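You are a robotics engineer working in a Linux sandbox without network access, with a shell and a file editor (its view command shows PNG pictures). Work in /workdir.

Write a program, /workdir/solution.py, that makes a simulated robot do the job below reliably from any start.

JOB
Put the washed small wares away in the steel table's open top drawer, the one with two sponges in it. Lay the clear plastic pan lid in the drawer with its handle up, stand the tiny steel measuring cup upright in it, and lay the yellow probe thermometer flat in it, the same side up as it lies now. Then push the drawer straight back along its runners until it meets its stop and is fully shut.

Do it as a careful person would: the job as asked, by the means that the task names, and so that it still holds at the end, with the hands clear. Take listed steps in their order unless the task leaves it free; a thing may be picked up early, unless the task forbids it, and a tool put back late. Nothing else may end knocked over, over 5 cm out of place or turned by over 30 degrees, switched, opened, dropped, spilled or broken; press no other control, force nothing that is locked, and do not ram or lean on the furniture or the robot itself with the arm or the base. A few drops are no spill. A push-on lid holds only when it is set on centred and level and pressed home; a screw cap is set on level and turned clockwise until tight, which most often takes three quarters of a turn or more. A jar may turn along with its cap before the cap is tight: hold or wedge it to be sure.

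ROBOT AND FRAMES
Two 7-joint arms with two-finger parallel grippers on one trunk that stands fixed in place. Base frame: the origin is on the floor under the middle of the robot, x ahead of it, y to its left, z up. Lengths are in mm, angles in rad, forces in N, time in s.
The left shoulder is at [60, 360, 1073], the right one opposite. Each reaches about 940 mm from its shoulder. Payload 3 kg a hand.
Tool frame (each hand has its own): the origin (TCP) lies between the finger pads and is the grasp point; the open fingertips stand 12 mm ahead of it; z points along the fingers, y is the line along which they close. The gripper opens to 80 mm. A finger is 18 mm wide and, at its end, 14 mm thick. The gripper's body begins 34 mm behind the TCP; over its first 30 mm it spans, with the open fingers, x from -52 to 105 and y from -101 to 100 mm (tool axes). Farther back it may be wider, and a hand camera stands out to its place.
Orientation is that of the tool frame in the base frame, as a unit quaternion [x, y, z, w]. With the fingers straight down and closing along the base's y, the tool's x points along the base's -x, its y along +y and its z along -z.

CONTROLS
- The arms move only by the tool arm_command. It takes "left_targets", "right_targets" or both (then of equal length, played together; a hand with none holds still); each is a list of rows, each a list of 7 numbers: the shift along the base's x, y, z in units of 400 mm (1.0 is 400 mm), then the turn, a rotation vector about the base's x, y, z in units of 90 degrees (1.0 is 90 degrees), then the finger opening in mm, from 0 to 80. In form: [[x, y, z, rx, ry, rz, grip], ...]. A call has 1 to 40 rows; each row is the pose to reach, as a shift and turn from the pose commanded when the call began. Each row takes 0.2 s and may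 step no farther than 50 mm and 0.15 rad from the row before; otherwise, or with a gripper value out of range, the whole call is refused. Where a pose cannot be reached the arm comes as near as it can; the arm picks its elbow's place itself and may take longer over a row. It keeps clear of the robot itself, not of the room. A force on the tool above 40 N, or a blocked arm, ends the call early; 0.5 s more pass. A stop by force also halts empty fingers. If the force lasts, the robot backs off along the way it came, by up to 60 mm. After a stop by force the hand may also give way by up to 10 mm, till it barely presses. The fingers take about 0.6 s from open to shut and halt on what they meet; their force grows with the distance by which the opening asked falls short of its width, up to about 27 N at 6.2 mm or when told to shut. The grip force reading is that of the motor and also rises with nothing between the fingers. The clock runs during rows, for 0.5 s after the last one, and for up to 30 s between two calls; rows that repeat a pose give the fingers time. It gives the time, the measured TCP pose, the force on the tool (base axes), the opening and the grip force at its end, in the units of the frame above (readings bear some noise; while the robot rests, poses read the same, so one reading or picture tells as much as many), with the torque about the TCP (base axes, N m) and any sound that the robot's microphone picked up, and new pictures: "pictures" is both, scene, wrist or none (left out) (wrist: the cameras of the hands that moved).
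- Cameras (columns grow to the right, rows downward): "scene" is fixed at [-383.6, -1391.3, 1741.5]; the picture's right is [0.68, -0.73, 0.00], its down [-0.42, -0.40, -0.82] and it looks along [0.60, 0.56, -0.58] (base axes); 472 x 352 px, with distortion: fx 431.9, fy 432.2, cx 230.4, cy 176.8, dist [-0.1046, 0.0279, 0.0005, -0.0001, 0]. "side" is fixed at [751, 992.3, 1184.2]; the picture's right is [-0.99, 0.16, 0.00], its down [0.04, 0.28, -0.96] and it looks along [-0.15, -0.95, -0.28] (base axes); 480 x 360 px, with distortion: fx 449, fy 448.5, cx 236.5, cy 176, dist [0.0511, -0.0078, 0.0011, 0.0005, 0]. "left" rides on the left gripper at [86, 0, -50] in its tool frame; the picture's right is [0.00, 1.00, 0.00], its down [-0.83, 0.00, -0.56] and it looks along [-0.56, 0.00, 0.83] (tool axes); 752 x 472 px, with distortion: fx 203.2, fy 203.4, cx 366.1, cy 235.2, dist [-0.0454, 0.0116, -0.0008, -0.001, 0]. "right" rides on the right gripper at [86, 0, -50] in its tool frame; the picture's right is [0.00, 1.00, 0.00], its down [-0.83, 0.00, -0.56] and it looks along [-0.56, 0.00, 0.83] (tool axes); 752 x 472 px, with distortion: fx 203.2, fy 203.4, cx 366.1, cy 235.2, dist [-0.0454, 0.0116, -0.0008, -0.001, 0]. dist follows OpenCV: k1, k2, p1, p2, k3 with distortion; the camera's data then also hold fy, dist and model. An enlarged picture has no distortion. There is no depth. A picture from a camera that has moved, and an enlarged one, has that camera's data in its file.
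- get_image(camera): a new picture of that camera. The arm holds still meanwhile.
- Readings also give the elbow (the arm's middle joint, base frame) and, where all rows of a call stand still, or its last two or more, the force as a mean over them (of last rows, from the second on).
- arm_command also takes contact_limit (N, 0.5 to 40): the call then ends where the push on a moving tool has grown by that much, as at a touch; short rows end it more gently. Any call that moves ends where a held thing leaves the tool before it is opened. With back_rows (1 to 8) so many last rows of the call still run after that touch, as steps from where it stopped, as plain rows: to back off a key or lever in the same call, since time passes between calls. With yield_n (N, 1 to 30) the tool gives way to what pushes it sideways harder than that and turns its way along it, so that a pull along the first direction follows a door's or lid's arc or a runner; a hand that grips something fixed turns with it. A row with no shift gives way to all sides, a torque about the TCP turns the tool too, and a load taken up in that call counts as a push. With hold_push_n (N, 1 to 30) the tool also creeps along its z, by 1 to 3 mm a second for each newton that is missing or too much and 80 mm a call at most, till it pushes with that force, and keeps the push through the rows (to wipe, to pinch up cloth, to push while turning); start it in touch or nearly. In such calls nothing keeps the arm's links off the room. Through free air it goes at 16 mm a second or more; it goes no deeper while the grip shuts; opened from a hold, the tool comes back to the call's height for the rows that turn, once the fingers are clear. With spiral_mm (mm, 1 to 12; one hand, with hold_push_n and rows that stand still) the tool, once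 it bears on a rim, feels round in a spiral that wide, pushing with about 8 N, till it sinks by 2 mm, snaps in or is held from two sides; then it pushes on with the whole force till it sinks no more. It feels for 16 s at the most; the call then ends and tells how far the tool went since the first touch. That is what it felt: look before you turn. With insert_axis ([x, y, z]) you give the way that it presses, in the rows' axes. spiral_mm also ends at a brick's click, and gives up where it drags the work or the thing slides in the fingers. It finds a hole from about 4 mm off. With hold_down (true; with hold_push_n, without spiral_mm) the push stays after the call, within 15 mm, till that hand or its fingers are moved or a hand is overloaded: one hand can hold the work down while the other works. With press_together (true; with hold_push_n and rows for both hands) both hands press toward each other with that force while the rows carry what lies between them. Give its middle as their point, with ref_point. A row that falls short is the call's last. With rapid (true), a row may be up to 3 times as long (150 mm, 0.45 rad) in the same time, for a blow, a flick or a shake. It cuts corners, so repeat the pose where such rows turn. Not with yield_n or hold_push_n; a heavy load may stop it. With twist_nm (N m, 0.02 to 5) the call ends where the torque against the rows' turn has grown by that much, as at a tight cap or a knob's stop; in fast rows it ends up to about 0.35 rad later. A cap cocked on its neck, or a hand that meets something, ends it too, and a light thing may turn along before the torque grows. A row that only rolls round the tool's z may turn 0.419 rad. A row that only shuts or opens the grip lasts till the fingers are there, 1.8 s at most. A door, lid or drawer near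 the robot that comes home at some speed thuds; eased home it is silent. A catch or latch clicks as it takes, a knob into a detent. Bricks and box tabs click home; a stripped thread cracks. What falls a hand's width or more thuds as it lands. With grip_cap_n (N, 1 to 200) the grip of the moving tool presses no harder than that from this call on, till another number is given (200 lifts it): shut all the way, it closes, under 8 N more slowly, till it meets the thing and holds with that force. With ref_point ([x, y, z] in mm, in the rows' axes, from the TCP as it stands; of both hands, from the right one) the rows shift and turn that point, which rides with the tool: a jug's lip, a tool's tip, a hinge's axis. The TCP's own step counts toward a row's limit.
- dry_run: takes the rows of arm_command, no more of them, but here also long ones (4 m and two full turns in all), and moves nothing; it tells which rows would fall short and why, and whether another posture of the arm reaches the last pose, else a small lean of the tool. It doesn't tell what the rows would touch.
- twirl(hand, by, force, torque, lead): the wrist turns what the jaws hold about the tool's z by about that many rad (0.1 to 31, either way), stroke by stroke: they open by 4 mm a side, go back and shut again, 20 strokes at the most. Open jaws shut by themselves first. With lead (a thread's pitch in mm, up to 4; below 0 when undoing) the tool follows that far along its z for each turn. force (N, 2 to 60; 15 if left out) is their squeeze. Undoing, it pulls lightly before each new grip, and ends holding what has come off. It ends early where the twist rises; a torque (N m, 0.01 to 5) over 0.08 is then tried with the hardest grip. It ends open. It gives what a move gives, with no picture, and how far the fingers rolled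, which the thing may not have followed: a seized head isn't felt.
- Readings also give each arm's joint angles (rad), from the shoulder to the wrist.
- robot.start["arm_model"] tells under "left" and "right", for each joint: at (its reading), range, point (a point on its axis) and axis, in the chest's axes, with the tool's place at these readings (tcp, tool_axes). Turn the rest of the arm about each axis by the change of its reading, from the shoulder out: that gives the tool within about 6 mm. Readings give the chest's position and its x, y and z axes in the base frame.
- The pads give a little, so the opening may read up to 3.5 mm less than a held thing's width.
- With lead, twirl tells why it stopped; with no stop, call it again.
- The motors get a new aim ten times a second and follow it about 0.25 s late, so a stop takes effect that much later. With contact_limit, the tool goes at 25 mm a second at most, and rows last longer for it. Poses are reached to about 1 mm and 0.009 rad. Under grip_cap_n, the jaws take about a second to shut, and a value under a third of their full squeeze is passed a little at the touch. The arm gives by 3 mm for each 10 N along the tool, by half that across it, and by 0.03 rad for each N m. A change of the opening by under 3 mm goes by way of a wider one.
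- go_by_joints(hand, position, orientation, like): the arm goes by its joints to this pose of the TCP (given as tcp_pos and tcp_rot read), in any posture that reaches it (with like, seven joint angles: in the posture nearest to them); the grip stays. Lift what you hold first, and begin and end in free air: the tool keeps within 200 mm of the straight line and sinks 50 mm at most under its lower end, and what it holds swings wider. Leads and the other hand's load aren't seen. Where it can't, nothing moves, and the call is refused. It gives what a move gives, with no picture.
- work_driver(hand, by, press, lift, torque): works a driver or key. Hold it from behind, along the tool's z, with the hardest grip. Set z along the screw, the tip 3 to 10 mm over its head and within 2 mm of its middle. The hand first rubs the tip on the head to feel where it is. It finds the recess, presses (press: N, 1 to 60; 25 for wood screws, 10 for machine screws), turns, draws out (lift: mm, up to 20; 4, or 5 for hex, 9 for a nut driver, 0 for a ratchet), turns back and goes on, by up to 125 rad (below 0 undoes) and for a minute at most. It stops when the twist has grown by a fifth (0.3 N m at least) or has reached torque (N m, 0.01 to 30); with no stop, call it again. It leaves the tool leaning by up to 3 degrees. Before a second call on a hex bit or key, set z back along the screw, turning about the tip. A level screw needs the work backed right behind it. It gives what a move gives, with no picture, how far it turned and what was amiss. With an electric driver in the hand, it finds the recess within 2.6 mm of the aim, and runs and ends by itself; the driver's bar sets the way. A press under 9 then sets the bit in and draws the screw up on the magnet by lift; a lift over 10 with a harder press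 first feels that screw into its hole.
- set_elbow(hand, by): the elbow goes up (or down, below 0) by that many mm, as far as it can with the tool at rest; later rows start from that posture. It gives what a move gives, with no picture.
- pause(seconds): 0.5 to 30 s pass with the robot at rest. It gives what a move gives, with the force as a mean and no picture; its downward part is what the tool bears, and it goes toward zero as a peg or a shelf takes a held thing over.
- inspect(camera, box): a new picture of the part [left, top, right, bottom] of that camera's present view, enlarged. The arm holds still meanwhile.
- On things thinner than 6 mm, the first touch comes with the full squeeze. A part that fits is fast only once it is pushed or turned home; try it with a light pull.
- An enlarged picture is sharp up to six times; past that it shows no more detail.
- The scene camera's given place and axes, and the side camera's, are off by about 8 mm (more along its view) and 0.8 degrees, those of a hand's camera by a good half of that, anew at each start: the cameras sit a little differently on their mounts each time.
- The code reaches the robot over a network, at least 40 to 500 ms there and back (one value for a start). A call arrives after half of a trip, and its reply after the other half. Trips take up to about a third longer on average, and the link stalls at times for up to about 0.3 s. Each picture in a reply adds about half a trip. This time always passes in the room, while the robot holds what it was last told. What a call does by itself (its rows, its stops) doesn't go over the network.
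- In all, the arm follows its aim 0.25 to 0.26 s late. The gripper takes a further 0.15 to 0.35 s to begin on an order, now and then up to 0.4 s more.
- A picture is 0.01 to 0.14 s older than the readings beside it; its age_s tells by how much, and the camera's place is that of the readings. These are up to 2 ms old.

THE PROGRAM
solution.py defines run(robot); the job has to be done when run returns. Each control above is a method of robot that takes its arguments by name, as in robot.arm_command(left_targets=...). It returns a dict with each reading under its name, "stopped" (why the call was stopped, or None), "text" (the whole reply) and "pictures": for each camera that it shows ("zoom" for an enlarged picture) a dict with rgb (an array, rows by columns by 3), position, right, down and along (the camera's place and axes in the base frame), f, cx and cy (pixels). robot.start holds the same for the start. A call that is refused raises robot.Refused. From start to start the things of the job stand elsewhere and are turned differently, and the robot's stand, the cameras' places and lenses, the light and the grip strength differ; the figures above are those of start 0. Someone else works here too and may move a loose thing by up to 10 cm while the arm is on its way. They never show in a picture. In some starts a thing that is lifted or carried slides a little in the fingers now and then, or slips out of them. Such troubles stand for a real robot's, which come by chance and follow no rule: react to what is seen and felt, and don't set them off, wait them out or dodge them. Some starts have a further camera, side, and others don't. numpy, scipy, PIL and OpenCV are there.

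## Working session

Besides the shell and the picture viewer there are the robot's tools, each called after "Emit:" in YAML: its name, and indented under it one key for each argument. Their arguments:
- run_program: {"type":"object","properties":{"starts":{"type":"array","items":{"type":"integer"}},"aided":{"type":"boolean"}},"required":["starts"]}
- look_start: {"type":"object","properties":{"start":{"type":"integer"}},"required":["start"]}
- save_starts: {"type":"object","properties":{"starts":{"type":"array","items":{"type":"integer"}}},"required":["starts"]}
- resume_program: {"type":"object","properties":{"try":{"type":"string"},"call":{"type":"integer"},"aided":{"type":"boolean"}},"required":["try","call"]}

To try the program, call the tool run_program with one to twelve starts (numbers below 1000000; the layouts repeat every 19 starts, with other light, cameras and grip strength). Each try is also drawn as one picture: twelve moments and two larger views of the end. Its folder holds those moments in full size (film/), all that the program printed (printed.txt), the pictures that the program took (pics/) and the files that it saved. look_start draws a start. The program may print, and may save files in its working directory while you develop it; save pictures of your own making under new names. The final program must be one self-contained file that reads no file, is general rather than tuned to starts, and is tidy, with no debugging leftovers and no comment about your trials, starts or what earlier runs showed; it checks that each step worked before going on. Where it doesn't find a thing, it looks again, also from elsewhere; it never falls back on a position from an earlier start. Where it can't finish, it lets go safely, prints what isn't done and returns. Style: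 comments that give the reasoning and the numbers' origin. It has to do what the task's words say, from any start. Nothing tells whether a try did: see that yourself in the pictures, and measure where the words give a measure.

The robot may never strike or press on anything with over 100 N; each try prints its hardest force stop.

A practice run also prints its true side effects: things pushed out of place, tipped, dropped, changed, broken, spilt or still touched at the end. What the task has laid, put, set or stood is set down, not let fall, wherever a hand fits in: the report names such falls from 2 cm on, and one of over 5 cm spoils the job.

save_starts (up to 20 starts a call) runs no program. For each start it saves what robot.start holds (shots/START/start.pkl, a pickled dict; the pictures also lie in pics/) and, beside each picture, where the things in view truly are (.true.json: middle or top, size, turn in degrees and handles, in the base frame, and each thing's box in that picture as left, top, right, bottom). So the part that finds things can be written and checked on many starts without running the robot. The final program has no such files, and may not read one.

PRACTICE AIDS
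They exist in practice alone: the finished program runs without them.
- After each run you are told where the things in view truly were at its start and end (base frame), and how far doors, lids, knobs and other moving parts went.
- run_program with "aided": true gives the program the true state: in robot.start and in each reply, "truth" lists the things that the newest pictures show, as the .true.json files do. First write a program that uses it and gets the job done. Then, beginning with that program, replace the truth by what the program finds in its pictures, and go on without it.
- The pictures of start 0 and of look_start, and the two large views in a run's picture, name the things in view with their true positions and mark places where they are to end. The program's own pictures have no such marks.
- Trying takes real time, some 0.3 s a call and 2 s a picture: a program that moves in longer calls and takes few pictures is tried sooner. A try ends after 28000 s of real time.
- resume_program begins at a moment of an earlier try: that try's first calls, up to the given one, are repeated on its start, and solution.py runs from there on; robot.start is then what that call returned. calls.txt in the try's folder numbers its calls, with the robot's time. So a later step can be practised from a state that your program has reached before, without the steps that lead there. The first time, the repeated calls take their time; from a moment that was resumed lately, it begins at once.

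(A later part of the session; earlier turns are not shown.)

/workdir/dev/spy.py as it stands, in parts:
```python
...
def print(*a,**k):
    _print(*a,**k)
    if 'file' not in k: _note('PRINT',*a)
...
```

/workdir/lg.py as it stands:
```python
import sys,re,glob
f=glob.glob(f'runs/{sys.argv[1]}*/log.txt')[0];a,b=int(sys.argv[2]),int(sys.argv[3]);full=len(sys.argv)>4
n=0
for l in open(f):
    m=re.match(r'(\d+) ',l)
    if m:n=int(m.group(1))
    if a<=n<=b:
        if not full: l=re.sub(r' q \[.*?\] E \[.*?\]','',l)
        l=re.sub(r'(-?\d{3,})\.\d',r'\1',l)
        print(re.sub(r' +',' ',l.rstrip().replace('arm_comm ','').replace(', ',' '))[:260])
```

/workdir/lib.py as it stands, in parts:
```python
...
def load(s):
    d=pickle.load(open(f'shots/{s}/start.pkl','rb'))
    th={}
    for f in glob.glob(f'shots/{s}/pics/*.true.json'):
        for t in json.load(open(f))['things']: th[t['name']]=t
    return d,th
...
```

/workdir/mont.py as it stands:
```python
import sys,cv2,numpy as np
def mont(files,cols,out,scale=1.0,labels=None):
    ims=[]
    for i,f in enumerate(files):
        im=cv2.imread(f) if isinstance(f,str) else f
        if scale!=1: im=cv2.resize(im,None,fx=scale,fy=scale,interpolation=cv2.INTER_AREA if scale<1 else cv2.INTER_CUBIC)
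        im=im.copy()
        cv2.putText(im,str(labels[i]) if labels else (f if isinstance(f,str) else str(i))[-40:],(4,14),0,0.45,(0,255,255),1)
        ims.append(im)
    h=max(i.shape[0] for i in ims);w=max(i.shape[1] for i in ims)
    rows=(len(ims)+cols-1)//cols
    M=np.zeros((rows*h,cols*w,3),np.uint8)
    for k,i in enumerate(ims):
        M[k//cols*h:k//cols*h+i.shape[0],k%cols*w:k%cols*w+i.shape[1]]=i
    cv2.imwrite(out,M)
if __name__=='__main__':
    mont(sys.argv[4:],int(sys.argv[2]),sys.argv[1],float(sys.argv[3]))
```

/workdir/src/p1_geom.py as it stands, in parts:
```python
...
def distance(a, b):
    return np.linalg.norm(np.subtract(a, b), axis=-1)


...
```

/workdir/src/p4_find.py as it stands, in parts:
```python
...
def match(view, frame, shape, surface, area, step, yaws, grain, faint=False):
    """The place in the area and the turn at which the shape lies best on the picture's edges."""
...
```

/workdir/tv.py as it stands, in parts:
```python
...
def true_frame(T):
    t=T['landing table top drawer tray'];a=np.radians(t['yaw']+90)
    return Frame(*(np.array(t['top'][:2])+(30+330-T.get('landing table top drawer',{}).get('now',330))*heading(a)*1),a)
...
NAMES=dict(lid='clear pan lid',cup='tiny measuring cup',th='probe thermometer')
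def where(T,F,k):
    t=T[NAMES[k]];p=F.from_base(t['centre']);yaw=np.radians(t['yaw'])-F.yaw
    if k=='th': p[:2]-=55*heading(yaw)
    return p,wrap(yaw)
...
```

View /workdir/runs/011_start53/film.png

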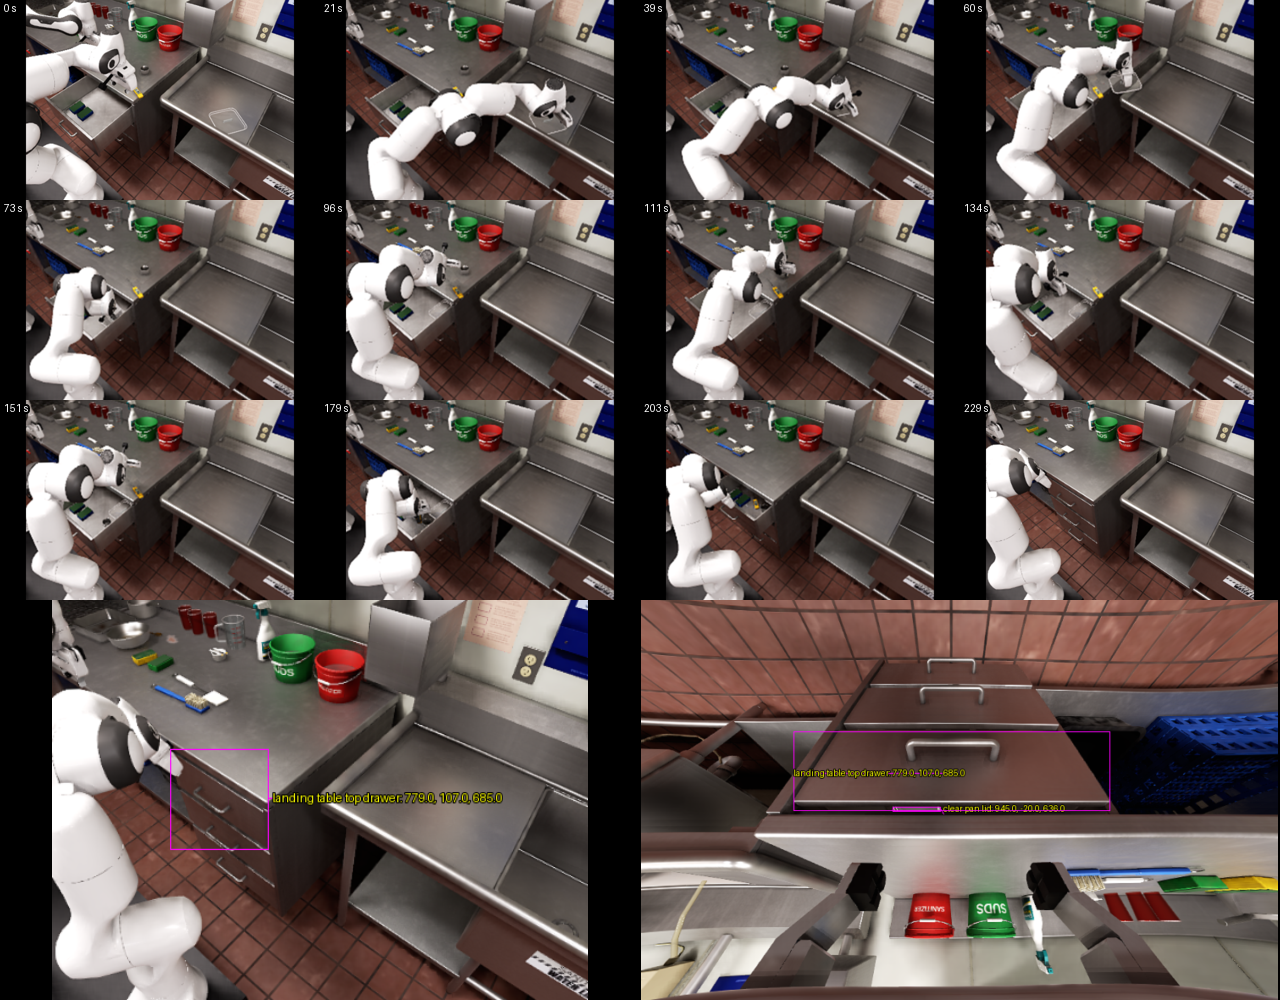

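```bash
cd /workdir && python3 lg.py 011_start56 98 106 | cut -c1-170; python3 lg.py 011_start38 98 103 | cut -c1-170
```

```text
98 188 l push_to<shut_drawer<attempt [418 5.4 798] F [-3.5 -1.7 0.0] w 0.2 20.1
99 190 l push_to<shut_drawer<attempt [462 5.6 797] F [-1.9 0.0 0.0] w 0.2 19.5
100 192 l shut_drawer<attempt [394 5.7 798] F [0.7 0.1 0.2] w 0.2 19.9
101 193 l shut_drawer<attempt [395 5.2 706] F [-0.5 0.8 0.5] w 0.2 19.7
102 199 l push_to<shut_drawer<attempt [516 5.3 705] F [-3.7 -0.6 -1.1] w 0.2 19.5
103 206 l push_to<shut_drawer<attempt [533 5.1 705] F [-0.6 -0.1 1.0] w 0.2 20.0 heard: thud stopped in row 33 (left hand): TOUCH
104 208 l push_to<shut_drawer<attempt [533 5.1 705] F [-0.9 -0.3 0.6] w 0.2 19.3 stopped in row 8 (left hand): TOUCH
105 210 l shut_drawer<attempt [449 4.7 705] F [-1.2 -0.4 -0.5] w 0.2 19.8
106 212 l rise<shut_drawer<attempt [449 3.5 965] F [0.5 -0.8 0.0] w 0.2 19.0
98 204 l shut_drawer<attempt [498 -63.3 800] F [0.0 0.5 -0.3] w 0.2 26.9
99 206 l shut_drawer<attempt [495 -62.9 706] F [-0.6 -0.1 0.1] w 0.2 27.1
100 212 l push_to<shut_drawer<attempt [583 -149 704] F [-3.5 1.9 -0.2] w 0.2 27.3
101 219 l push_to<shut_drawer<attempt [594 -159 705] F [-1.4 1.5 -1.3] w 0.2 27.4 stopped in row 30 (left hand): TOUCH
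102 220 l push_to<shut_drawer<attempt [594 -159 705] F [-1.2 1.1 0.5] w 0.2 27.2 stopped in row 5 (left hand): TOUCH
103 222 l shut_drawer<attempt [535 -102 706] F [0.4 0.9 -0.2] w 0.2 27.3
```

Emit:
run_program:
  starts: [40,41,42,43,44,45,46,47]
  aided: true

```text
start 40: the program ran to its end; ended at 207 s after 93 calls; force stops 0; side effects: none; picture: runs/012_start40/film.png
truly, at the start (base frame, mm): clear pan lid middle [382.0, -841.0, 852.0], turned 87.0 degrees; landing table top drawer tray top [748.0, -30.0, 625.0], turned -135.0 degrees; tiny measuring cup middle [835.0, -425.0, 900.0], turned 119.0 degrees; probe thermometer middle [779.0, -175.0, 889.0], turned 72.0 degrees; landing table top drawer middle [676.0, 42.0, 685.0], slid to 330.0 (shut 0.0, open 440.0)
truly, at the end (base frame, mm): clear pan lid middle [941.0, -397.0, 636.0], turned 135.0 degrees; tiny measuring cup middle [952.0, -220.0, 644.0], turned 29.0 degrees; probe thermometer middle [791.0, -252.0, 633.0], turned 165.0 degrees; landing table top drawer middle [910.0, -192.0, 685.0], slid to -0.0 (shut 0.0, open 440.0); sponge middle [933.0, -113.0, 641.0]
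truly, parts that move: landing table top drawer slides from 0 (shut) to 440 (open) mm: 330 at the start, -0 to 330 on the way, -0 at the end; landing table middle drawer slides from 0 (shut) to 440 (open) mm: -0 at the start, -0 to -0 on the way, -0 at the end; sanitizer pail bail turns from 0 (shut) to 220 (open) degrees: -0 at the start, -0 to -0 on the way, -0 at the end
Done: all three are in the drawer, and it is shut.

start 41: the program ran to its end; ended at 244 s after 117 calls; force stops 0; side effects: none; picture: runs/012_start41/film.png
truly, at the start (base frame, mm): clear pan lid middle [342.0, -839.0, 852.0], turned 43.0 degrees; landing table top drawer tray top [677.0, -101.0, 625.0], turned -135.0 degrees; tiny measuring cup middle [838.0, -556.0, 900.0], turned -128.0 degrees; probe thermometer middle [914.0, -391.0, 889.0], turned 7.0 degrees; landing table top drawer middle [606.0, -29.0, 685.0], slid to 330.0 (shut 0.0, open 440.0)
truly, at the end (base frame, mm): clear pan lid middle [869.0, -469.0, 636.0], turned -45.0 degrees; tiny measuring cup middle [871.0, -291.0, 644.0], turned 142.0 degrees; probe thermometer middle [718.0, -321.0, 633.0], turned 165.0 degrees; landing table top drawer middle [839.0, -263.0, 685.0], slid to -0.0 (shut 0.0, open 440.0); sponge middle [863.0, -184.0, 641.0]
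truly, parts that move: landing table top drawer slides from 0 (shut) to 440 (open) mm: 330 at the start, -0 to 330 on the way, -0 at the end; sanitizer pail bail turns from 0 (shut) to 220 (open) degrees: -0 at the start, -0 to -0 on the way, -0 at the end; suds pail bail turns from 0 (shut) to 220 (open) degrees: -0 at the start, -0 to -0 on the way, -0 at the end
Done: all three are in the drawer, and it is shut.

start 42: the program ran to its end; ended at 210 s after 107 calls; force stops 0; side effects: none; picture: runs/012_start42/film.png
truly, at the start (base frame, mm): clear pan lid middle [547.0, -967.0, 852.0], turned 9.0 degrees; landing table top drawer tray top [748.0, -101.0, 625.0], turned -135.0 degrees; tiny measuring cup middle [722.0, -230.0, 900.0], turned 6.0 degrees; probe thermometer middle [921.0, -248.0, 889.0], turned -91.0 degrees; landing table top drawer middle [676.0, -29.0, 685.0], slid to 330.0 (shut 0.0, open 440.0)
truly, at the end (base frame, mm): clear pan lid middle [942.0, -468.0, 636.0], turned -45.0 degrees; tiny measuring cup middle [948.0, -296.0, 644.0], turned -84.0 degrees; probe thermometer middle [783.0, -323.0, 633.0], turned 166.0 degrees; landing table top drawer middle [910.0, -262.0, 685.0], slid to -0.0 (shut 0.0, open 440.0); sponge middle [933.0, -184.0, 641.0]; pot brush middle [1171.0, 69.0, 902.0], turned -132.0 degrees
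truly, parts that move: landing table top drawer slides from 0 (shut) to 440 (open) mm: 330 at the start, -0 to 330 on the way, -0 at the end; landing table middle drawer slides from 0 (shut) to 440 (open) mm: -0 at the start, -0 to -0 on the way, -0 at the end; sanitizer pail bail turns from 0 (shut) to 220 (open) degrees: -0 at the start, -0 to -0 on the way, -0 at the end; suds pail bail turns from 0 (shut) to 220 (open) degrees: -0 at the start, -0 to -0 on the way, -0 at the end
Done: all three are in the drawer, and it is shut.

start 43: the program ran to its end; ended at 331 s after 172 calls; force stops 0; side effects: none; picture: runs/012_start43/film.png
truly, at the start (base frame, mm): clear pan lid middle [564.0, -1056.0, 852.0], turned 110.0 degrees; landing table top drawer tray top [712.0, -65.0, 625.0], turned -135.0 degrees; tiny measuring cup middle [991.0, -373.0, 900.0], turned -98.0 degrees; probe thermometer middle [903.0, -191.0, 889.0], turned 92.0 degrees; landing table top drawer middle [641.0, 6.0, 685.0], slid to 330.0 (shut 0.0, open 440.0)
truly, at the end (base frame, mm): clear pan lid middle [906.0, -432.0, 636.0], turned 135.0 degrees; tiny measuring cup middle [811.0, -260.0, 644.0], turned -95.0 degrees; probe thermometer middle [829.0, -314.0, 633.0], turned 15.0 degrees; landing table top drawer middle [874.0, -227.0, 685.0], slid to -0.0 (shut 0.0, open 440.0); sponge middle [898.0, -148.0, 641.0]
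truly, parts that move: landing table top drawer slides from 0 (shut) to 440 (open) mm: 330 at the start, -0 to 330 on the way, -0 at the end; landing table middle drawer slides from 0 (shut) to 440 (open) mm: -0 at the start, -0 to -0 on the way, -0 at the end; sanitizer pail bail turns from 0 (shut) to 220 (open) degrees: -0 at the start, -0 to -0 on the way, -0 at the end; suds pail bail turns from 0 (shut) to 220 (open) degrees: -0 at the start, -0 to -0 on the way, -0 at the end
Setback: the pan lid is not between the fingers.
Setback: the measuring cup is not between the fingers.
Done: all three are in the drawer, and it is shut.

start 44: the program ran to its end; ended at 215 s after 107 calls; force stops 0; side effects: none; picture: runs/012_start44/film.png
truly, at the start (base frame, mm): clear pan lid middle [547.0, -955.0, 852.0], turned -143.0 degrees; landing table top drawer tray top [748.0, -101.0, 625.0], turned -135.0 degrees; tiny measuring cup middle [945.0, -447.0, 900.0], turned 87.0 degrees; probe thermometer middle [781.0, -303.0, 889.0], turned 46.0 degrees; landing table top drawer middle [676.0, -29.0, 685.0], slid to 330.0 (shut 0.0, open 440.0)
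truly, at the end (base frame, mm): clear pan lid middle [942.0, -465.0, 636.0], turned 135.0 degrees; tiny measuring cup middle [952.0, -295.0, 644.0], turned -2.0 degrees; probe thermometer middle [799.0, -312.0, 633.0], turned 166.0 degrees; landing table top drawer middle [910.0, -262.0, 685.0], slid to -0.0 (shut 0.0, open 440.0); pot brush middle [1143.0, 97.0, 902.0], turned -132.0 degrees; sponge middle [933.0, -184.0, 641.0]
truly, parts that move: landing table top drawer slides from 0 (shut) to 440 (open) mm: 330 at the start, -0 to 330 on the way, -0 at the end; landing table middle drawer slides from 0 (shut) to 440 (open) mm: -0 at the start, -0 to -0 on the way, -0 at the end; sanitizer pail bail turns from 0 (shut) to 220 (open) degrees: -0 at the start, -0 to -0 on the way, -0 at the end; suds pail bail turns from 0 (shut) to 220 (open) degrees: -0 at the start, -0 to -0 on the way, -0 at the end
Done: all three are in the drawer, and it is shut.

start 45: the program ran to its end; ended at 225 s after 94 calls; force stops 0; side effects: none; picture: runs/012_start45/film.png
truly, at the start (base frame, mm): clear pan lid middle [485.0, -950.0, 852.0], turned -137.0 degrees; landing table top drawer tray top [712.0, -136.0, 625.0], turned -135.0 degrees; tiny measuring cup middle [739.0, -442.0, 900.0], turned 0.0 degrees; probe thermometer middle [829.0, -304.0, 889.0], turned -35.0 degrees; landing table top drawer middle [641.0, -65.0, 685.0], slid to 330.0 (shut 0.0, open 440.0)
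truly, at the end (base frame, mm): clear pan lid middle [906.0, -504.0, 636.0], turned 135.0 degrees; tiny measuring cup middle [912.0, -332.0, 644.0], turned -90.0 degrees; probe thermometer middle [753.0, -369.0, 633.0], turned 166.0 degrees; landing table top drawer middle [874.0, -298.0, 685.0], slid to -0.0 (shut 0.0, open 440.0); sponge middle [898.0, -219.0, 641.0]
truly, parts that move: landing table top drawer slides from 0 (shut) to 440 (open) mm: 330 at the start, -0 to 330 on the way, -0 at the end; landing table middle drawer slides from 0 (shut) to 440 (open) mm: -0 at the start, -0 to -0 on the way, -0 at the end; sanitizer pail bail turns from 0 (shut) to 220 (open) degrees: -0 at the start, -0 to -0 on the way, -0 at the end
Done: all three are in the drawer, and it is shut.

start 46: the program ran to its end; ended at 266 s after 121 calls; force stops 0; side effects: none; picture: runs/012_start46/film.png
truly, at the start (base frame, mm): clear pan lid middle [632.0, -677.0, 852.0], turned -29.0 degrees; landing table top drawer tray top [818.0, 111.0, 625.0], turned -135.0 degrees; tiny measuring cup middle [903.0, -230.0, 900.0], turned 16.0 degrees; probe thermometer middle [900.0, -11.0, 889.0], turned 79.0 degrees; landing table top drawer middle [747.0, 183.0, 685.0], slid to 330.0 (shut 0.0, open 440.0)
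truly, at the end (base frame, mm): clear pan lid middle [1014.0, -255.0, 636.0], turned -45.0 degrees; tiny measuring cup middle [821.0, -141.0, 644.0], turned -164.0 degrees; probe thermometer middle [869.0, -103.0, 633.0], turned 135.0 degrees; landing table top drawer middle [980.0, -51.0, 685.0], slid to -0.0 (shut 0.0, open 440.0); pot brush middle [1212.0, 310.0, 902.0], turned -132.0 degrees; sponge middle [1004.0, 28.0, 641.0]
truly, parts that move: landing table top drawer slides from 0 (shut) to 440 (open) mm: 330 at the start, -0 to 330 on the way, -0 at the end; landing table middle drawer slides from 0 (shut) to 440 (open) mm: -0 at the start, -0 to -0 on the way, -0 at the end; sanitizer pail bail turns from 0 (shut) to 220 (open) degrees: -0 at the start, -0 to -0 on the way, -0 at the end
Done: all three are in the drawer, and it is shut.

start 47: the program ran to its end; ended at 232 s after 93 calls; force stops 0; side effects: none; picture: runs/012_start47/film.png
truly, at the start (base frame, mm): clear pan lid middle [463.0, -897.0, 852.0], turned -25.0 degrees; landing table top drawer tray top [677.0, -101.0, 625.0], turned -135.0 degrees; tiny measuring cup middle [644.0, -422.0, 900.0], turned -91.0 degrees; probe thermometer middle [775.0, -229.0, 889.0], turned -103.0 degrees; landing table top drawer middle [606.0, -29.0, 685.0], slid to 330.0 (shut 0.0, open 440.0)
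truly, at the end (base frame, mm): clear pan lid middle [871.0, -467.0, 636.0], turned -45.0 degrees; tiny measuring cup middle [871.0, -290.0, 644.0], turned 179.0 degrees; probe thermometer middle [708.0, -319.0, 633.0], turned 164.0 degrees; landing table top drawer middle [839.0, -263.0, 685.0], slid to -0.0 (shut 0.0, open 440.0); sponge middle [863.0, -184.0, 641.0]
truly, parts that move: landing table top drawer slides from 0 (shut) to 440 (open) mm: 330 at the start, -0 to 330 on the way, -0 at the end; landing table middle drawer slides from 0 (shut) to 440 (open) mm: -0 at the start, -0 to -0 on the way, -0 at the end; sanitizer pail bail turns from 0 (shut) to 220 (open) degrees: -0 at the start, -0 to -0 on the way, -0 at the end
Done: all three are in the drawer, and it is shut.
```

```bash
cd /workdir; python3 rep.py 012
```

```text
== 012_start40 329.9 lid840:0.67 lid625:0.60 cup880:0.77 ter880:0.90 cup625:0.92 ter625:0.95
== 012_start41 330.2 lid840:0.72 lid625:0.62 cup880:0.81 ter880:0.75 cup625:0.89 ter625:0.96
  113 push_to<shut_drawer<attempt [664.6, -89.7, 705.8] w0.0: heard: thud
== 012_start42 330.1 lid840:0.67 lid625:0.89 cup880:0.83 ter880:0.75 cup625:0.78 ter625:0.96
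  36 measuring cup 880 [158. 204.] 0 0.45 None NONE truth [ 43. -110. 900.] 51 tilt 0
  103 push_to<shut_drawer<attempt [736.5, -88.6, 705.6] w0.0: heard: thud
== 012_start43 329.2 lid840:0.71 lid625:0.72 cup880:0.76 ter880:0.89 cup625:0.89 ter625:0.94
  37 Setback: the pan lid is not between the fingers.
  87 Setback: the measuring cup is not between the fingers.
== 012_start44 330.6 lid840:0.72 lid625:0.77 cup880:0.76 ter880:0.90 cup625:0.84 ter625:0.94
  88 thermometer 625 [inf inf] 0 0.00 None NONE truth [-127. -84. 633.] -149 tilt 0
== 012_start45 330.9 lid840:0.70 lid625:0.81 cup880:0.83 ter880:0.84 cup625:0.93 ter625:0.94
  77 pan lid 625 [ 34. -124.] 1 0.39 None weak truth [ 35. -124. 636.] 180 tilt 0
  90 push_to<shut_drawer<attempt [700.9, -124.3, 705.6] w0.0: heard: thud
== 012_start46 329.9 lid840:0.73 lid625:0.87 cup880:0.81 ter880:0.87 cup625:0.91 ter625:0.96
  102 pan lid 625 [ -28. -121.] 90 0.31 None NONE truth [ 36. -121. 636.] -0 tilt 0
== 012_start47 330.5 lid840:0.73 lid625:0.84 cup880:0.68 ter880:0.80 cup625:0.84 ter625:0.95
```

Emit:
run_program:
  starts: [48,49,50,51,52,54,55]
  aided: true

```text
start 48: the program ran to its end; ended at 212 s after 108 calls; force stops 0; side effects: none; picture: runs/013_start48/film.png
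truly, at the start (base frame, mm): clear pan lid middle [626.0, -764.0, 852.0], turned 12.0 degrees; landing table top drawer tray top [748.0, -101.0, 625.0], turned -135.0 degrees; tiny measuring cup middle [961.0, -313.0, 900.0], turned 7.0 degrees; probe thermometer middle [682.0, -325.0, 889.0], turned 68.0 degrees; landing table top drawer middle [676.0, -29.0, 685.0], slid to 330.0 (shut 0.0, open 440.0)
truly, at the end (base frame, mm): clear pan lid middle [942.0, -465.0, 636.0], turned -44.0 degrees; tiny measuring cup middle [882.0, -257.0, 644.0], turned 7.0 degrees; probe thermometer middle [824.0, -295.0, 633.0], turned 105.0 degrees; landing table top drawer middle [910.0, -262.0, 685.0], slid to -0.0 (shut 0.0, open 440.0); sponge middle [933.0, -184.0, 641.0]
truly, parts that move: landing table top drawer slides from 0 (shut) to 440 (open) mm: 330 at the start, -0 to 330 on the way, -0 at the end; sanitizer pail bail turns from 0 (shut) to 220 (open) degrees: -0 at the start, -0 to -0 on the way, -0 at the end; suds pail bail turns from 0 (shut) to 220 (open) degrees: -0 at the start, -0 to -0 on the way, -0 at the end
Done: all three are in the drawer, and it is shut.

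start 49: the program ran to its end; ended at 236 s after 119 calls; force stops 0; side effects: none; picture: runs/013_start49/film.png
truly, at the start (base frame, mm): clear pan lid middle [627.0, -588.0, 852.0], turned -96.0 degrees; landing table top drawer tray top [818.0, 112.0, 625.0], turned -135.0 degrees; tiny measuring cup middle [987.0, -308.0, 900.0], turned 115.0 degrees; probe thermometer middle [837.0, -83.0, 889.0], turned -97.0 degrees; landing table top drawer middle [747.0, 183.0, 685.0], slid to 330.0 (shut 0.0, open 440.0)
truly, at the end (base frame, mm): clear pan lid middle [1011.0, -255.0, 636.0], turned 135.0 degrees; tiny measuring cup middle [829.0, -141.0, 644.0], turned -65.0 degrees; probe thermometer middle [866.0, -101.0, 633.0], turned 135.0 degrees; landing table top drawer middle [980.0, -50.0, 685.0], slid to -0.0 (shut 0.0, open 440.0); sponge middle [1004.0, 29.0, 641.0]
truly, parts that move: landing table top drawer slides from 0 (shut) to 440 (open) mm: 330 at the start, -0 to 330 on the way, -0 at the end; landing table middle drawer slides from 0 (shut) to 440 (open) mm: -0 at the start, -0 to -0 on the way, -0 at the end; sanitizer pail bail turns from 0 (shut) to 220 (open) degrees: -0 at the start, -0 to -0 on the way, -0 at the end; suds pail bail turns from 0 (shut) to 220 (open) degrees: -0 at the start, -0 to -0 on the way, -0 at the end
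Done: all three are in the drawer, and it is shut.

start 50: the program ran to its end; ended at 214 s after 93 calls; force stops 0; side effects: none; picture: runs/013_start50/film.png
truly, at the start (base frame, mm): clear pan lid middle [479.0, -872.0, 852.0], turned 28.0 degrees; landing table top drawer tray top [748.0, -101.0, 625.0], turned -135.0 degrees; tiny measuring cup middle [764.0, -476.0, 900.0], turned 34.0 degrees; probe thermometer middle [792.0, -268.0, 889.0], turned 79.0 degrees; landing table top drawer middle [676.0, -29.0, 685.0], slid to 330.0 (shut 0.0, open 440.0)
truly, at the end (base frame, mm): clear pan lid middle [940.0, -467.0, 636.0], turned -45.0 degrees; tiny measuring cup middle [820.0, -338.0, 644.0], turned 123.0 degrees; probe thermometer middle [954.0, -272.0, 633.0], turned 15.0 degrees; landing table top drawer middle [910.0, -262.0, 685.0], slid to -0.0 (shut 0.0, open 440.0); sponge middle [933.0, -184.0, 641.0]
truly, parts that move: landing table top drawer slides from 0 (shut) to 440 (open) mm: 330 at the start, -0 to 330 on the way, -0 at the end; landing table middle drawer slides from 0 (shut) to 440 (open) mm: -0 at the start, -0 to -0 on the way, -0 at the end; sanitizer pail bail turns from 0 (shut) to 220 (open) degrees: -0 at the start, -0 to -0 on the way, -0 at the end
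Done: all three are in the drawer, and it is shut.

start 51: the program ran to its end; ended at 214 s after 96 calls; force stops 0; side effects: none; picture: runs/013_start51/film.png
truly, at the start (base frame, mm): clear pan lid middle [467.0, -911.0, 852.0], turned -162.0 degrees; landing table top drawer tray top [677.0, -101.0, 625.0], turned -135.0 degrees; tiny measuring cup middle [697.0, -346.0, 900.0], turned 102.0 degrees; probe thermometer middle [897.0, -400.0, 889.0], turned 19.0 degrees; landing table top drawer middle [606.0, -29.0, 685.0], slid to 330.0 (shut 0.0, open 440.0)
truly, at the end (base frame, mm): clear pan lid middle [873.0, -468.0, 636.0], turned 135.0 degrees; tiny measuring cup middle [879.0, -293.0, 644.0], turned 11.0 degrees; probe thermometer middle [723.0, -327.0, 633.0], turned 166.0 degrees; landing table top drawer middle [839.0, -263.0, 685.0], slid to -0.0 (shut 0.0, open 440.0); sponge middle [863.0, -184.0, 641.0]
truly, parts that move: landing table top drawer slides from 0 (shut) to 440 (open) mm: 330 at the start, -0 to 330 on the way, -0 at the end; landing table middle drawer slides from 0 (shut) to 440 (open) mm: -0 at the start, -0 to -0 on the way, -0 at the end; sanitizer pail bail turns from 0 (shut) to 220 (open) degrees: -0 at the start, -0 to -0 on the way, -0 at the end; suds pail bail turns from 0 (shut) to 220 (open) degrees: -0 at the start, -0 to -0 on the way, -0 at the end
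Done: all three are in the drawer, and it is shut.

start 52: the program ran to its end; ended at 227 s after 117 calls; force stops 0; side effects: none; picture: runs/013_start52/film.png
truly, at the start (base frame, mm): clear pan lid middle [432.0, -746.0, 852.0], turned 24.0 degrees; landing table top drawer tray top [677.0, -101.0, 625.0], turned -135.0 degrees; tiny measuring cup middle [815.0, -418.0, 900.0], turned -41.0 degrees; probe thermometer middle [1030.0, -377.0, 889.0], turned 25.0 degrees; landing table top drawer middle [606.0, -29.0, 685.0], slid to 330.0 (shut 0.0, open 440.0)
truly, at the end (base frame, mm): clear pan lid middle [871.0, -468.0, 636.0], turned -45.0 degrees; tiny measuring cup middle [821.0, -263.0, 644.0], turned -40.0 degrees; probe thermometer middle [810.0, -326.0, 633.0], turned 15.0 degrees; landing table top drawer middle [839.0, -263.0, 685.0], slid to -0.0 (shut 0.0, open 440.0); sponge middle [863.0, -184.0, 641.0]
truly, parts that move: landing table top drawer slides from 0 (shut) to 440 (open) mm: 330 at the start, -0 to 330 on the way, -0 at the end; landing table middle drawer slides from 0 (shut) to 440 (open) mm: -0 at the start, -0 to -0 on the way, -0 at the end; sanitizer pail bail turns from 0 (shut) to 220 (open) degrees: -0 at the start, -0 to -0 on the way, -0 at the end; suds pail bail turns from 0 (shut) to 220 (open) degrees: -0 at the start, -0 to -0 on the way, -0 at the end
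Done: all three are in the drawer, and it is shut.

start 54: the program ran to its end; ended at 223 s after 117 calls; force stops 0; side effects: none; picture: runs/013_start54/film.png
truly, at the start (base frame, mm): clear pan lid middle [471.0, -983.0, 852.0], turned 69.0 degrees; landing table top drawer tray top [748.0, -101.0, 625.0], turned -135.0 degrees; tiny measuring cup middle [833.0, -327.0, 900.0], turned 0.0 degrees; probe thermometer middle [988.0, -425.0, 889.0], turned -84.0 degrees; landing table top drawer middle [676.0, -29.0, 685.0], slid to 330.0 (shut 0.0, open 440.0)
truly, at the end (base frame, mm): clear pan lid middle [943.0, -465.0, 636.0], turned -45.0 degrees; tiny measuring cup middle [893.0, -269.0, 644.0], turned 0.0 degrees; probe thermometer middle [888.0, -331.0, 633.0], turned 16.0 degrees; landing table top drawer middle [910.0, -262.0, 685.0], slid to -0.0 (shut 0.0, open 440.0); sponge middle [933.0, -184.0, 641.0]
truly, parts that move: landing table top drawer slides from 0 (shut) to 440 (open) mm: 330 at the start, -0 to 330 on the way, -0 at the end; landing table middle drawer slides from 0 (shut) to 440 (open) mm: -0 at the start, -0 to -0 on the way, -0 at the end; sanitizer pail bail turns from 0 (shut) to 220 (open) degrees: -0 at the start, -0 to -0 on the way, -0 at the end; suds pail bail turns from 0 (shut) to 220 (open) degrees: -0 at the start, -0 to -0 on the way, -0 at the end
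Done: all three are in the drawer, and it is shut.

start 55: the program ran to its end; ended at 299 s after 153 calls; force stops 0; side effects: none; picture: runs/013_start55/film.png
truly, at the start (base frame, mm): clear pan lid middle [453.0, -885.0, 852.0], turned 75.0 degrees; landing table top drawer tray top [748.0, -101.0, 625.0], turned -135.0 degrees; tiny measuring cup middle [974.0, -470.0, 900.0], turned -100.0 degrees; probe thermometer middle [850.0, -277.0, 889.0], turned 24.0 degrees; landing table top drawer middle [676.0, -29.0, 685.0], slid to 330.0 (shut 0.0, open 440.0)
truly, at the end (base frame, mm): clear pan lid middle [940.0, -466.0, 636.0], turned -45.0 degrees; tiny measuring cup middle [935.0, -302.0, 644.0], turned 31.0 degrees; probe thermometer middle [792.0, -321.0, 633.0], turned 165.0 degrees; landing table top drawer middle [910.0, -262.0, 685.0], slid to -0.0 (shut 0.0, open 440.0); sponge middle [933.0, -184.0, 641.0]
truly, parts that move: landing table top drawer slides from 0 (shut) to 440 (open) mm: 330 at the start, -0 to 330 on the way, -0 at the end; landing table middle drawer slides from 0 (shut) to 440 (open) mm: -0 at the start, -0 to -0 on the way, -0 at the end; sanitizer pail bail turns from 0 (shut) to 220 (open) degrees: -0 at the start, -0 to -0 on the way, -0 at the end; suds pail bail turns from 0 (shut) to 220 (open) degrees: -0 at the start, -0 to -0 on the way, -0 at the end
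Setback: the measuring cup is not between the fingers.
Setback: the measuring cup is not between the fingers.
Setback: the thermometer is not between the fingers.
Done: all three are in the drawer, and it is shut.
```

```bash
cd /workdir && python3 rep.py 013; python3 lg.py 012_start43 30 56 | cut -c1-150; echo; python3 lg.py 012_start43 82 100 | cut -c1-150
```

```text
== 013_start48 329.6 lid840:0.70 lid625:0.84 cup880:0.80 ter880:0.68 cup625:0.91 ter625:0.91
  89 thermometer 625 [inf inf] 0 0.00 None NONE truth [-121. -112. 633.] 150 tilt 0
== 013_start49 329.4 lid840:0.64 lid625:0.87 cup880:0.78 ter880:0.78 cup625:0.93 ter625:0.95
  74 thermometer 880 [ 84. -84.] -52 0.51 True weak truth [ 86. -82. 889.] -52 tilt 0
== 013_start50 330.2 lid840:0.69 lid625:0.87 cup880:0.86 ter880:0.92 cup625:0.90 ter625:0.96
== 013_start51 329.9 lid840:0.65 lid625:0.83 cup880:0.86 ter880:0.76 cup625:0.88 ter625:0.92
  77 pan lid 625 [ -25. -120.] 90 0.36 None NONE truth [ 37. -120. 636.] 180 tilt 0
== 013_start52 330.1 lid840:0.69 lid625:0.83 cup880:0.81 ter880:0.80 cup625:0.87 ter625:0.95
  113 push_to<shut_drawer<attempt [666.2, -88.5, 705.3] w0.0: heard: thud
== 013_start54 330.1 lid840:0.64 lid625:0.75 cup880:0.81 ter880:0.75 cup625:0.92 ter625:0.96
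== 013_start55 330.2 lid840:0.64 lid625:0.84 cup880:0.77 ter880:0.81 cup625:0.85 ter625:0.95
  63 set_down<lay_in [618.7, -56.3, 684.0] w0.1: stopped in row 4 (right hand): the held thing left the tool; the commanded pose is now the measured one
  63 Setback: the measuring cup is not between the fingers.
  78 lay_in [671.8, -56.8, 963.4] w0.0: heard: thud stopped in row 11 (right hand): the held thing left the tool; the commanded pose is now the measured one
  78 Setback: the measuring cup is not between the fingers.
  110 Setback: the thermometer is not between the fingers.
  134 thermometer 625 [inf inf] 0 0.00 None NONE truth [-125. -97. 633.] -150 tilt 0
  149 push_to<shut_drawer<attempt [736.0, -89.3, 705.0] w0.0: heard: thud
30 59.5 r lay_in [516 -995 888] F [-0.3 -0.2 -1.3] w 9.7 25.8
31 60.6 r rise<lay_in [516 -993 968] F [0.4 -1.1 -0.4] w 9.6 25.6
32 63.9 r lay_in [603 -488 963] F [0.0 -0.8 -0.2] w 9.4 26.0
33 65.8 r lay_in [676 -302 963] F [0.4 0.0 -0.5] w 9.4 25.8
34 67.9 r lay_in [561 -83.5 963] F [0.7 -0.8 -0.3] w 9.4 26.2
35 69.6 go_by_jo r swing<lay_in [560 -84.2 964] F [-0.1 -0.2 -1.3] w 9.4 26.0
36 71.3 r lay_in [559 -84.6 780] F [0.4 0.4 0.1] w 9.4 26.0
37 73.0 r lay_in [601 -124 677] F [0.0 0.8 1.4] w 0.0 20.1
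 # PRINT Setback: the pan lid is not between the fingers.
38 74.9 r fingers<back_off<attempt [601 -125 676] F [0.0 0.2 0.0] w 50.4 0.1
39 77.2 r rise<back_off<attempt [602 -126 965] F [0.6 -0.3 0.0] w 50.4 0.0
40 78.9 r fingers<back_off<attempt [602 -126 965] F [-0.3 0.0 -0.4] w 79.9 0.1
41 79.9 go_by_jo r swing<look_over<search [559 -83.7 964] F [-0.1 0.4 0.3] w 79.9 0.1
 # sight pan lid 625 [ -72. -120.] 0 0.77 None OK truth [ -71. -120. 636.] 180 tilt 0
43 82.4 go_by_jo r swing<approach [592 -113 965] F [-0.4 0.0 -0.3] w 79.9 0.0
44 84.7 r approach [590 -113 757] F [0.2 -0.2 -0.3] w 49.6 0.0
 # sight pan lid 625 [ -68. -120.] 0 0.89 None OK truth [ -71. -120. 636.] 180 tilt 0
46 87.1 r approach [596 -115 688] F [-0.4 0.1 -0.5] w 49.6 0.1
 # sight pan lid 625 [ -69. -120.] 0 0.72 None OK truth [ -71. -120. 636.] 180 tilt 0
48 90.7 r close_on [592 -115 647] F [-1.0 0.9 1.0] w 49.6 0.1
49 92.8 r fingers<grip<close_on [592 -115 647] F [0.6 0.5 0.4] w 9.9 26.2
50 94.3 r lay_in [592 -114 672] F [-0.8 0.0 -0.9] w 9.9 25.3
51 96.6 r rise<lay_in [593 -114 965] F [0.5 -0.5 -0.1] w 9.9 26.4
52 97.7 r lay_in [559 -85.9 966] F [1.3 0.9 -1.0] w 9.9 25.8
53 98.6 go_by_jo r swing<lay_in [559 -84.2 965] F [0.2 -0.1 -0.3] w 9.9 25.9
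54 100 r lay_in [559 -83.0 781] F [-1.0 0.2 -0.5] w 9.9 25.9
55 102 r lay_in [605 -129 677] F [-0.8 -1.6 2.7] w 9.9 26.0
56 106 r set_down<lay_in [599 -125 647] F [-0.3 0.0 1.5] w 9.9 25.9 stopped in row 17 (right hand): TOUCH

82 157 r approach [842 -371 957] F [0.0 -0.1 1.3] w 80.2 0.0
 # sight measuring cup 880 [ 280. -123.] 0 0.83 None OK truth [ 279. -128. 900.] -54 tilt 0
84 160 r close_on [845 -368 914] F [0.5 0.1 -0.1] w 80.2 0.0
85 162 r fingers<grip<close_on [845 -369 914] F [0.6 -0.1 -0.4] w 58.5 26.1
86 165 r lay_in [845 -370 938] F [-0.5 0.2 0.3] w 58.5 25.8
87 166 r rise<lay_in [846 -369 964] F [0.9 -0.8 0.5] w 51.5 0.1
 # PRINT Setback: the measuring cup is not between the fingers.
88 168 r fingers<back_off<attempt [846 -369 964] F [0.2 0.1 0.0] w 50.8 0.1
89 170 r fingers<back_off<attempt [846 -369 964] F [-0.1 -0.4 0.0] w 80.0 0.0
90 174 go_by_jo r swing<look_over<search [664 -333 1060] F [0.1 -0.1 -0.3] w 80.0 0.1
 # sight measuring cup 880 [ 326. -119.] 0 0.76 None OK truth [ 324. -120. 900.] -54 tilt 0
 # sight thermometer 880 [233. 6.] 137 0.89 True OK truth [234. 6. 889.] 137 tilt 0
92 178 go_by_jo r swing<approach [859 -398 1020] F [0.3 0.5 0.5] w 80.0 0.1
 # sight measuring cup 880 [ 321. -119.] 0 0.90 None OK truth [ 324. -120. 900.] -54 tilt 0
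94 179 r approach [870 -396 951] F [0.1 -0.1 -0.3] w 80.0 0.0
 # sight measuring cup 880 [ 321. -123.] 0 0.95 None OK truth [ 324. -120. 900.] -54 tilt 0
96 182 r close_on<bring_nearer [873 -399 914] F [-0.2 0.4 0.1] w 80.0 0.1
97 184 r fingers<grip<close_on<bring_nearer [873 -399 914] F [-0.2 0.6 0.7] w 58.0 25.9
98 185 r bring_nearer [871 -400 937] F [0.2 -0.1 0.4] w 58.0 26.1
99 186 r bring_nearer [836 -399 939] F [-0.2 -0.6 -0.3] w 58.0 25.7
100 190 r set_down<bring_nearer [839 -398 914] F [0.1 0.0 -0.3] w 58.0 26.0 stopped in row 16 (right hand): TOUCH
```

```bash
cd /workdir && python3 lg.py 013_start55 56 118 | grep -v back_off | cut -c1-130
```

```text
56 107 r lay_in [841 -446 938] F [-0.6 -0.9 -0.3] w 58.5 19.4
57 108 r rise<lay_in [841 -446 964] F [-0.3 0.5 -1.7] w 58.5 20.3
58 111 r lay_in [712 -334 965] F [0.6 -1.1 -0.3] w 58.5 20.1
59 113 r lay_in [617 -56.4 964] F [0.7 -0.6 -1.0] w 58.5 19.7
60 114 go_by_jo r swing<lay_in [618 -55.4 964] F [-0.3 -0.9 -0.8] w 58.5 19.4
61 116 r lay_in [618 -55.8 780] F [0.4 -0.4 0.5] w 58.5 19.6
62 117 r lay_in [619 -56.2 688] F [-0.4 0.1 0.3] w 58.6 0.5
63 118 r set_down<lay_in [618 -56.3 684] F [-0.2 0.0 0.0] w 0.1 15.5 stopped in row 4 (right hand): the held thing left the tool; 
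 # PRINT Setback: the measuring cup is not between the fingers.
67 125 go_by_jo r swing<look_over<search [594 -119 964] F [-0.4 -0.8 -0.9] w 80.1 0.0
 # sight measuring cup 625 [-156. -64.] 0 0.91 None OK truth [-155. -65. 644.] -130 tilt 0
69 129 go_by_jo r swing<approach [613 -56.3 965] F [0.1 -0.7 0.5] w 80.1 0.1
70 131 r approach [614 -56.4 770] F [0.2 -0.1 0.6] w 80.1 0.2
 # sight measuring cup 625 [-156. -63.] 0 0.94 None OK truth [-155. -65. 644.] -130 tilt 0
72 132 r approach [614 -56.6 699] F [0.7 -0.5 0.5] w 80.1 0.0
 # sight measuring cup 625 [-156. -63.] 0 0.92 None OK truth [-155. -65. 644.] -130 tilt 0
74 135 r close_on [614 -54.5 659] F [0.0 0.4 1.1] w 80.1 0.1
75 136 r fingers<grip<close_on [614 -54.6 659] F [0.0 0.3 -0.9] w 58.1 19.6
76 140 r lay_in [613 -55.1 684] F [-0.2 -0.4 0.2] w 58.1 19.8
77 142 r rise<lay_in [613 -55.1 966] F [0.0 0.4 -0.1] w 57.4 18.8
78 144 r lay_in [671 -56.8 963] F [-0.8 0.2 -0.2] w 0.0 14.0 heard: thud stopped in row 11 (right hand): the held thing left the t
 # PRINT Setback: the measuring cup is not between the fingers.
81 150 go_by_jo r swing<look_over<search [594 -119 964] F [-0.5 0.3 0.2] w 79.7 0.0
 # sight measuring cup 625 [-153. -18.] 0 0.92 None OK truth [-151. -19. 644.] -162 tilt 0
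83 154 go_by_jo r swing<approach [648 -25.9 965] F [-0.2 0.1 0.6] w 79.7 0.0
84 156 r approach [648 -25.7 770] F [-0.2 0.3 0.5] w 79.7 0.1
 # sight measuring cup 625 [-154. -17.] 0 0.91 None OK truth [-151. -19. 644.] -162 tilt 0
86 157 r approach [648 -24.7 700] F [-0.2 -0.2 0.3] w 79.7 0.1
 # sight measuring cup 625 [-153. -16.] 0 0.89 None OK truth [-151. -19. 644.] -162 tilt 0
88 160 r close_on [649 -25.2 659] F [-1.0 0.2 -0.5] w 79.7 0.0
89 161 r fingers<grip<close_on [649 -24.8 659] F [0.5 -0.4 1.0] w 57.0 19.8
90 164 r lay_in [650 -25.2 683] F [0.2 0.6 -0.9] w 57.0 19.8
91 166 r rise<lay_in [651 -25.2 965] F [-0.2 1.0 -1.0] w 57.3 19.8
92 170 r lay_in [701 -70.7 964] F [0.0 -0.1 -2.0] w 57.3 19.2
93 172 go_by_jo r swing<lay_in [703 -71.3 965] F [0.2 -0.1 -0.7] w 57.3 19.8
94 173 r lay_in [701 -70.8 780] F [0.3 -0.1 0.1] w 57.3 18.8
95 175 r lay_in [703 -70.3 688] F [-0.6 -0.3 -0.3] w 57.3 18.9
96 179 r set_down<lay_in [703 -70.4 660] F [-0.4 0.2 -0.4] w 57.3 18.7 stopped in row 16 (right hand): TOUCH
97 180 r fingers<set_down<lay_in [703 -70.4 660] F [0.2 0.4 -0.3] w 80.0 0.1
98 182 r lay_in [702 -70.6 719] F [0.2 0.5 0.4] w 80.0 0.2
99 184 r rise<lay_in [702 -69.8 966] F [-0.7 -0.4 -0.7] w 80.0 0.1
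100 185 r fingers<lay_in [702 -69.6 966] F [-0.7 0.4 -0.1] w 80.0 0.0
 # sight measuring cup 625 [-88. -9.] 0 0.93 None OK truth [-86. -10. 644.] 76 tilt 0
102 192 go_by_jo r swing<look_over<search [697 -362 1060] F [0.8 0.4 1.0] w 80.0 0.0
 # sight thermometer 880 [ 145. -105.] 71 0.93 True OK truth [ 147. -103. 889.] 69 tilt 0
104 197 go_by_jo r swing<approach [797 -298 1006] F [0.2 -0.4 -0.3] w 80.0 0.0
 # sight thermometer 880 [ 147. -100.] 70 0.92 True OK truth [ 147. -103. 889.] 69 tilt 0
106 198 r approach [801 -297 935] F [0.0 0.0 -0.4] w 65.2 0.1
 # sight thermometer 880 [150. -97.] 70 0.81 True OK truth [ 147. -103. 889.] 69 tilt 0
108 201 r close_on [805 -296 896] F [0.1 0.5 0.8] w 65.2 0.0
109 203 r fingers<grip<close_on [805 -296 896] F [0.2 -0.1 -0.4] w 31.9 19.7
110 205 r lay_in [806 -296 921] F [-0.4 -0.6 0.1] w 0.0 15.5
 # PRINT Setback: the thermometer is not between the fingers.
114 214 go_by_jo r swing<look_over<search [697 -362 1060] F [0.7 -0.9 0.1] w 79.7 0.1
 # sight thermometer 880 [ 144. -105.] 71 0.93 True OK truth [ 147. -104. 889.] 70 tilt 0
116 219 go_by_jo r swing<approach [796 -298 1005] F [-0.5 0.5 -0.4] w 79.7 0.1
 # sight thermometer 880 [ 147. -100.] 70 0.91 True OK truth [ 147. -104. 889.] 70 tilt 0
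118 220 r approach [800 -296 935] F [1.4 -0.1 -0.4] w 65.0 0.1
 # sight thermometer 880 [149. -97.] 71 0.83 True OK truth [ 147. -104. 889.] 70 tilt 0
```

View /workdir/runs/013_start55/film.png

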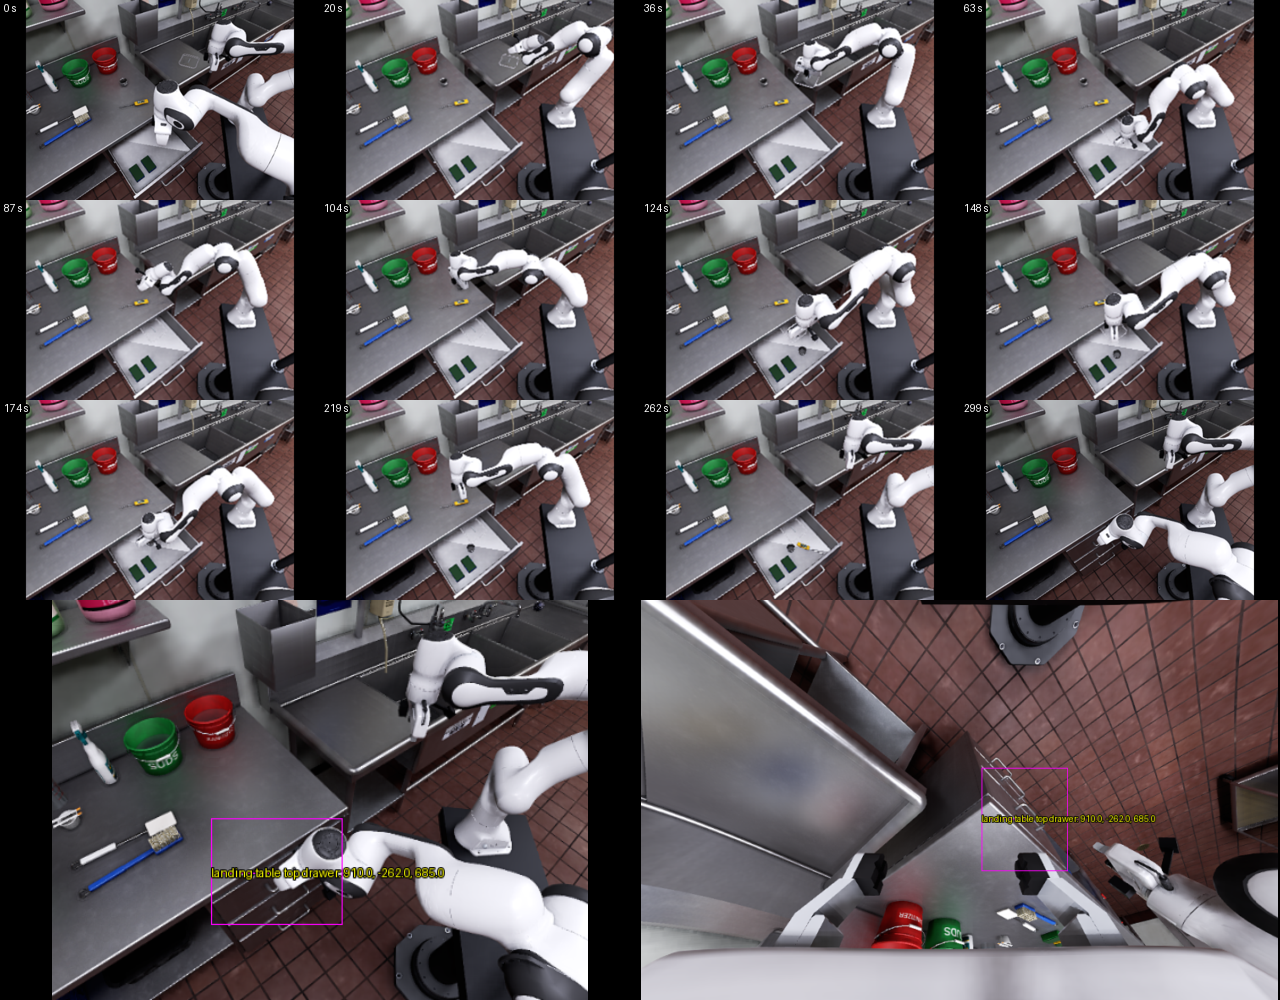

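```bash
cd /workdir && cat > moved.py <<'E'
import sys,re,glob,json,numpy as np
from tv import *
for d in sorted(sum((glob.glob(f'runs/{a}*') for a in sys.argv[1:]),[])):
    s=int(d.split('start')[1])%19;T={}
    for f in glob.glob(f'shots/{s}/pics/*.true.json'):
        t=json.load(open(f))
        for x in (t if isinstance(t,list) else t.get('things',t)): T[x['name']]=x
    F=true_frame(T);last={k:where(T,F,k)[0][:2] for k in NAMES};acted=set();n=0
    for l in open(d+'/log.txt'):
        m=re.match(r'(\d+) ',l)
        if m:
            n=int(m.group(1))
            if 'close_on' in l or 'bring_nearer' in l: acted.add(cur)
        m=re.match(r'\s*# sight (\D+) (\d+) .* truth \[(.*?)\] (\S+)',l)
        if m:
            k={'lid':'lid','cup':'cup','ter':'th'}[m.group(1)[-3:]];p=np.array(m.group(3).split(),float)[:2]
            if k not in acted and distance(p,last[k])>12: print(d[5:],n,k,last[k].round(),'->',p)
            last[k]=p;cur=k;
E
python3 moved.py 011 012 013
```

```text
(no output)
```

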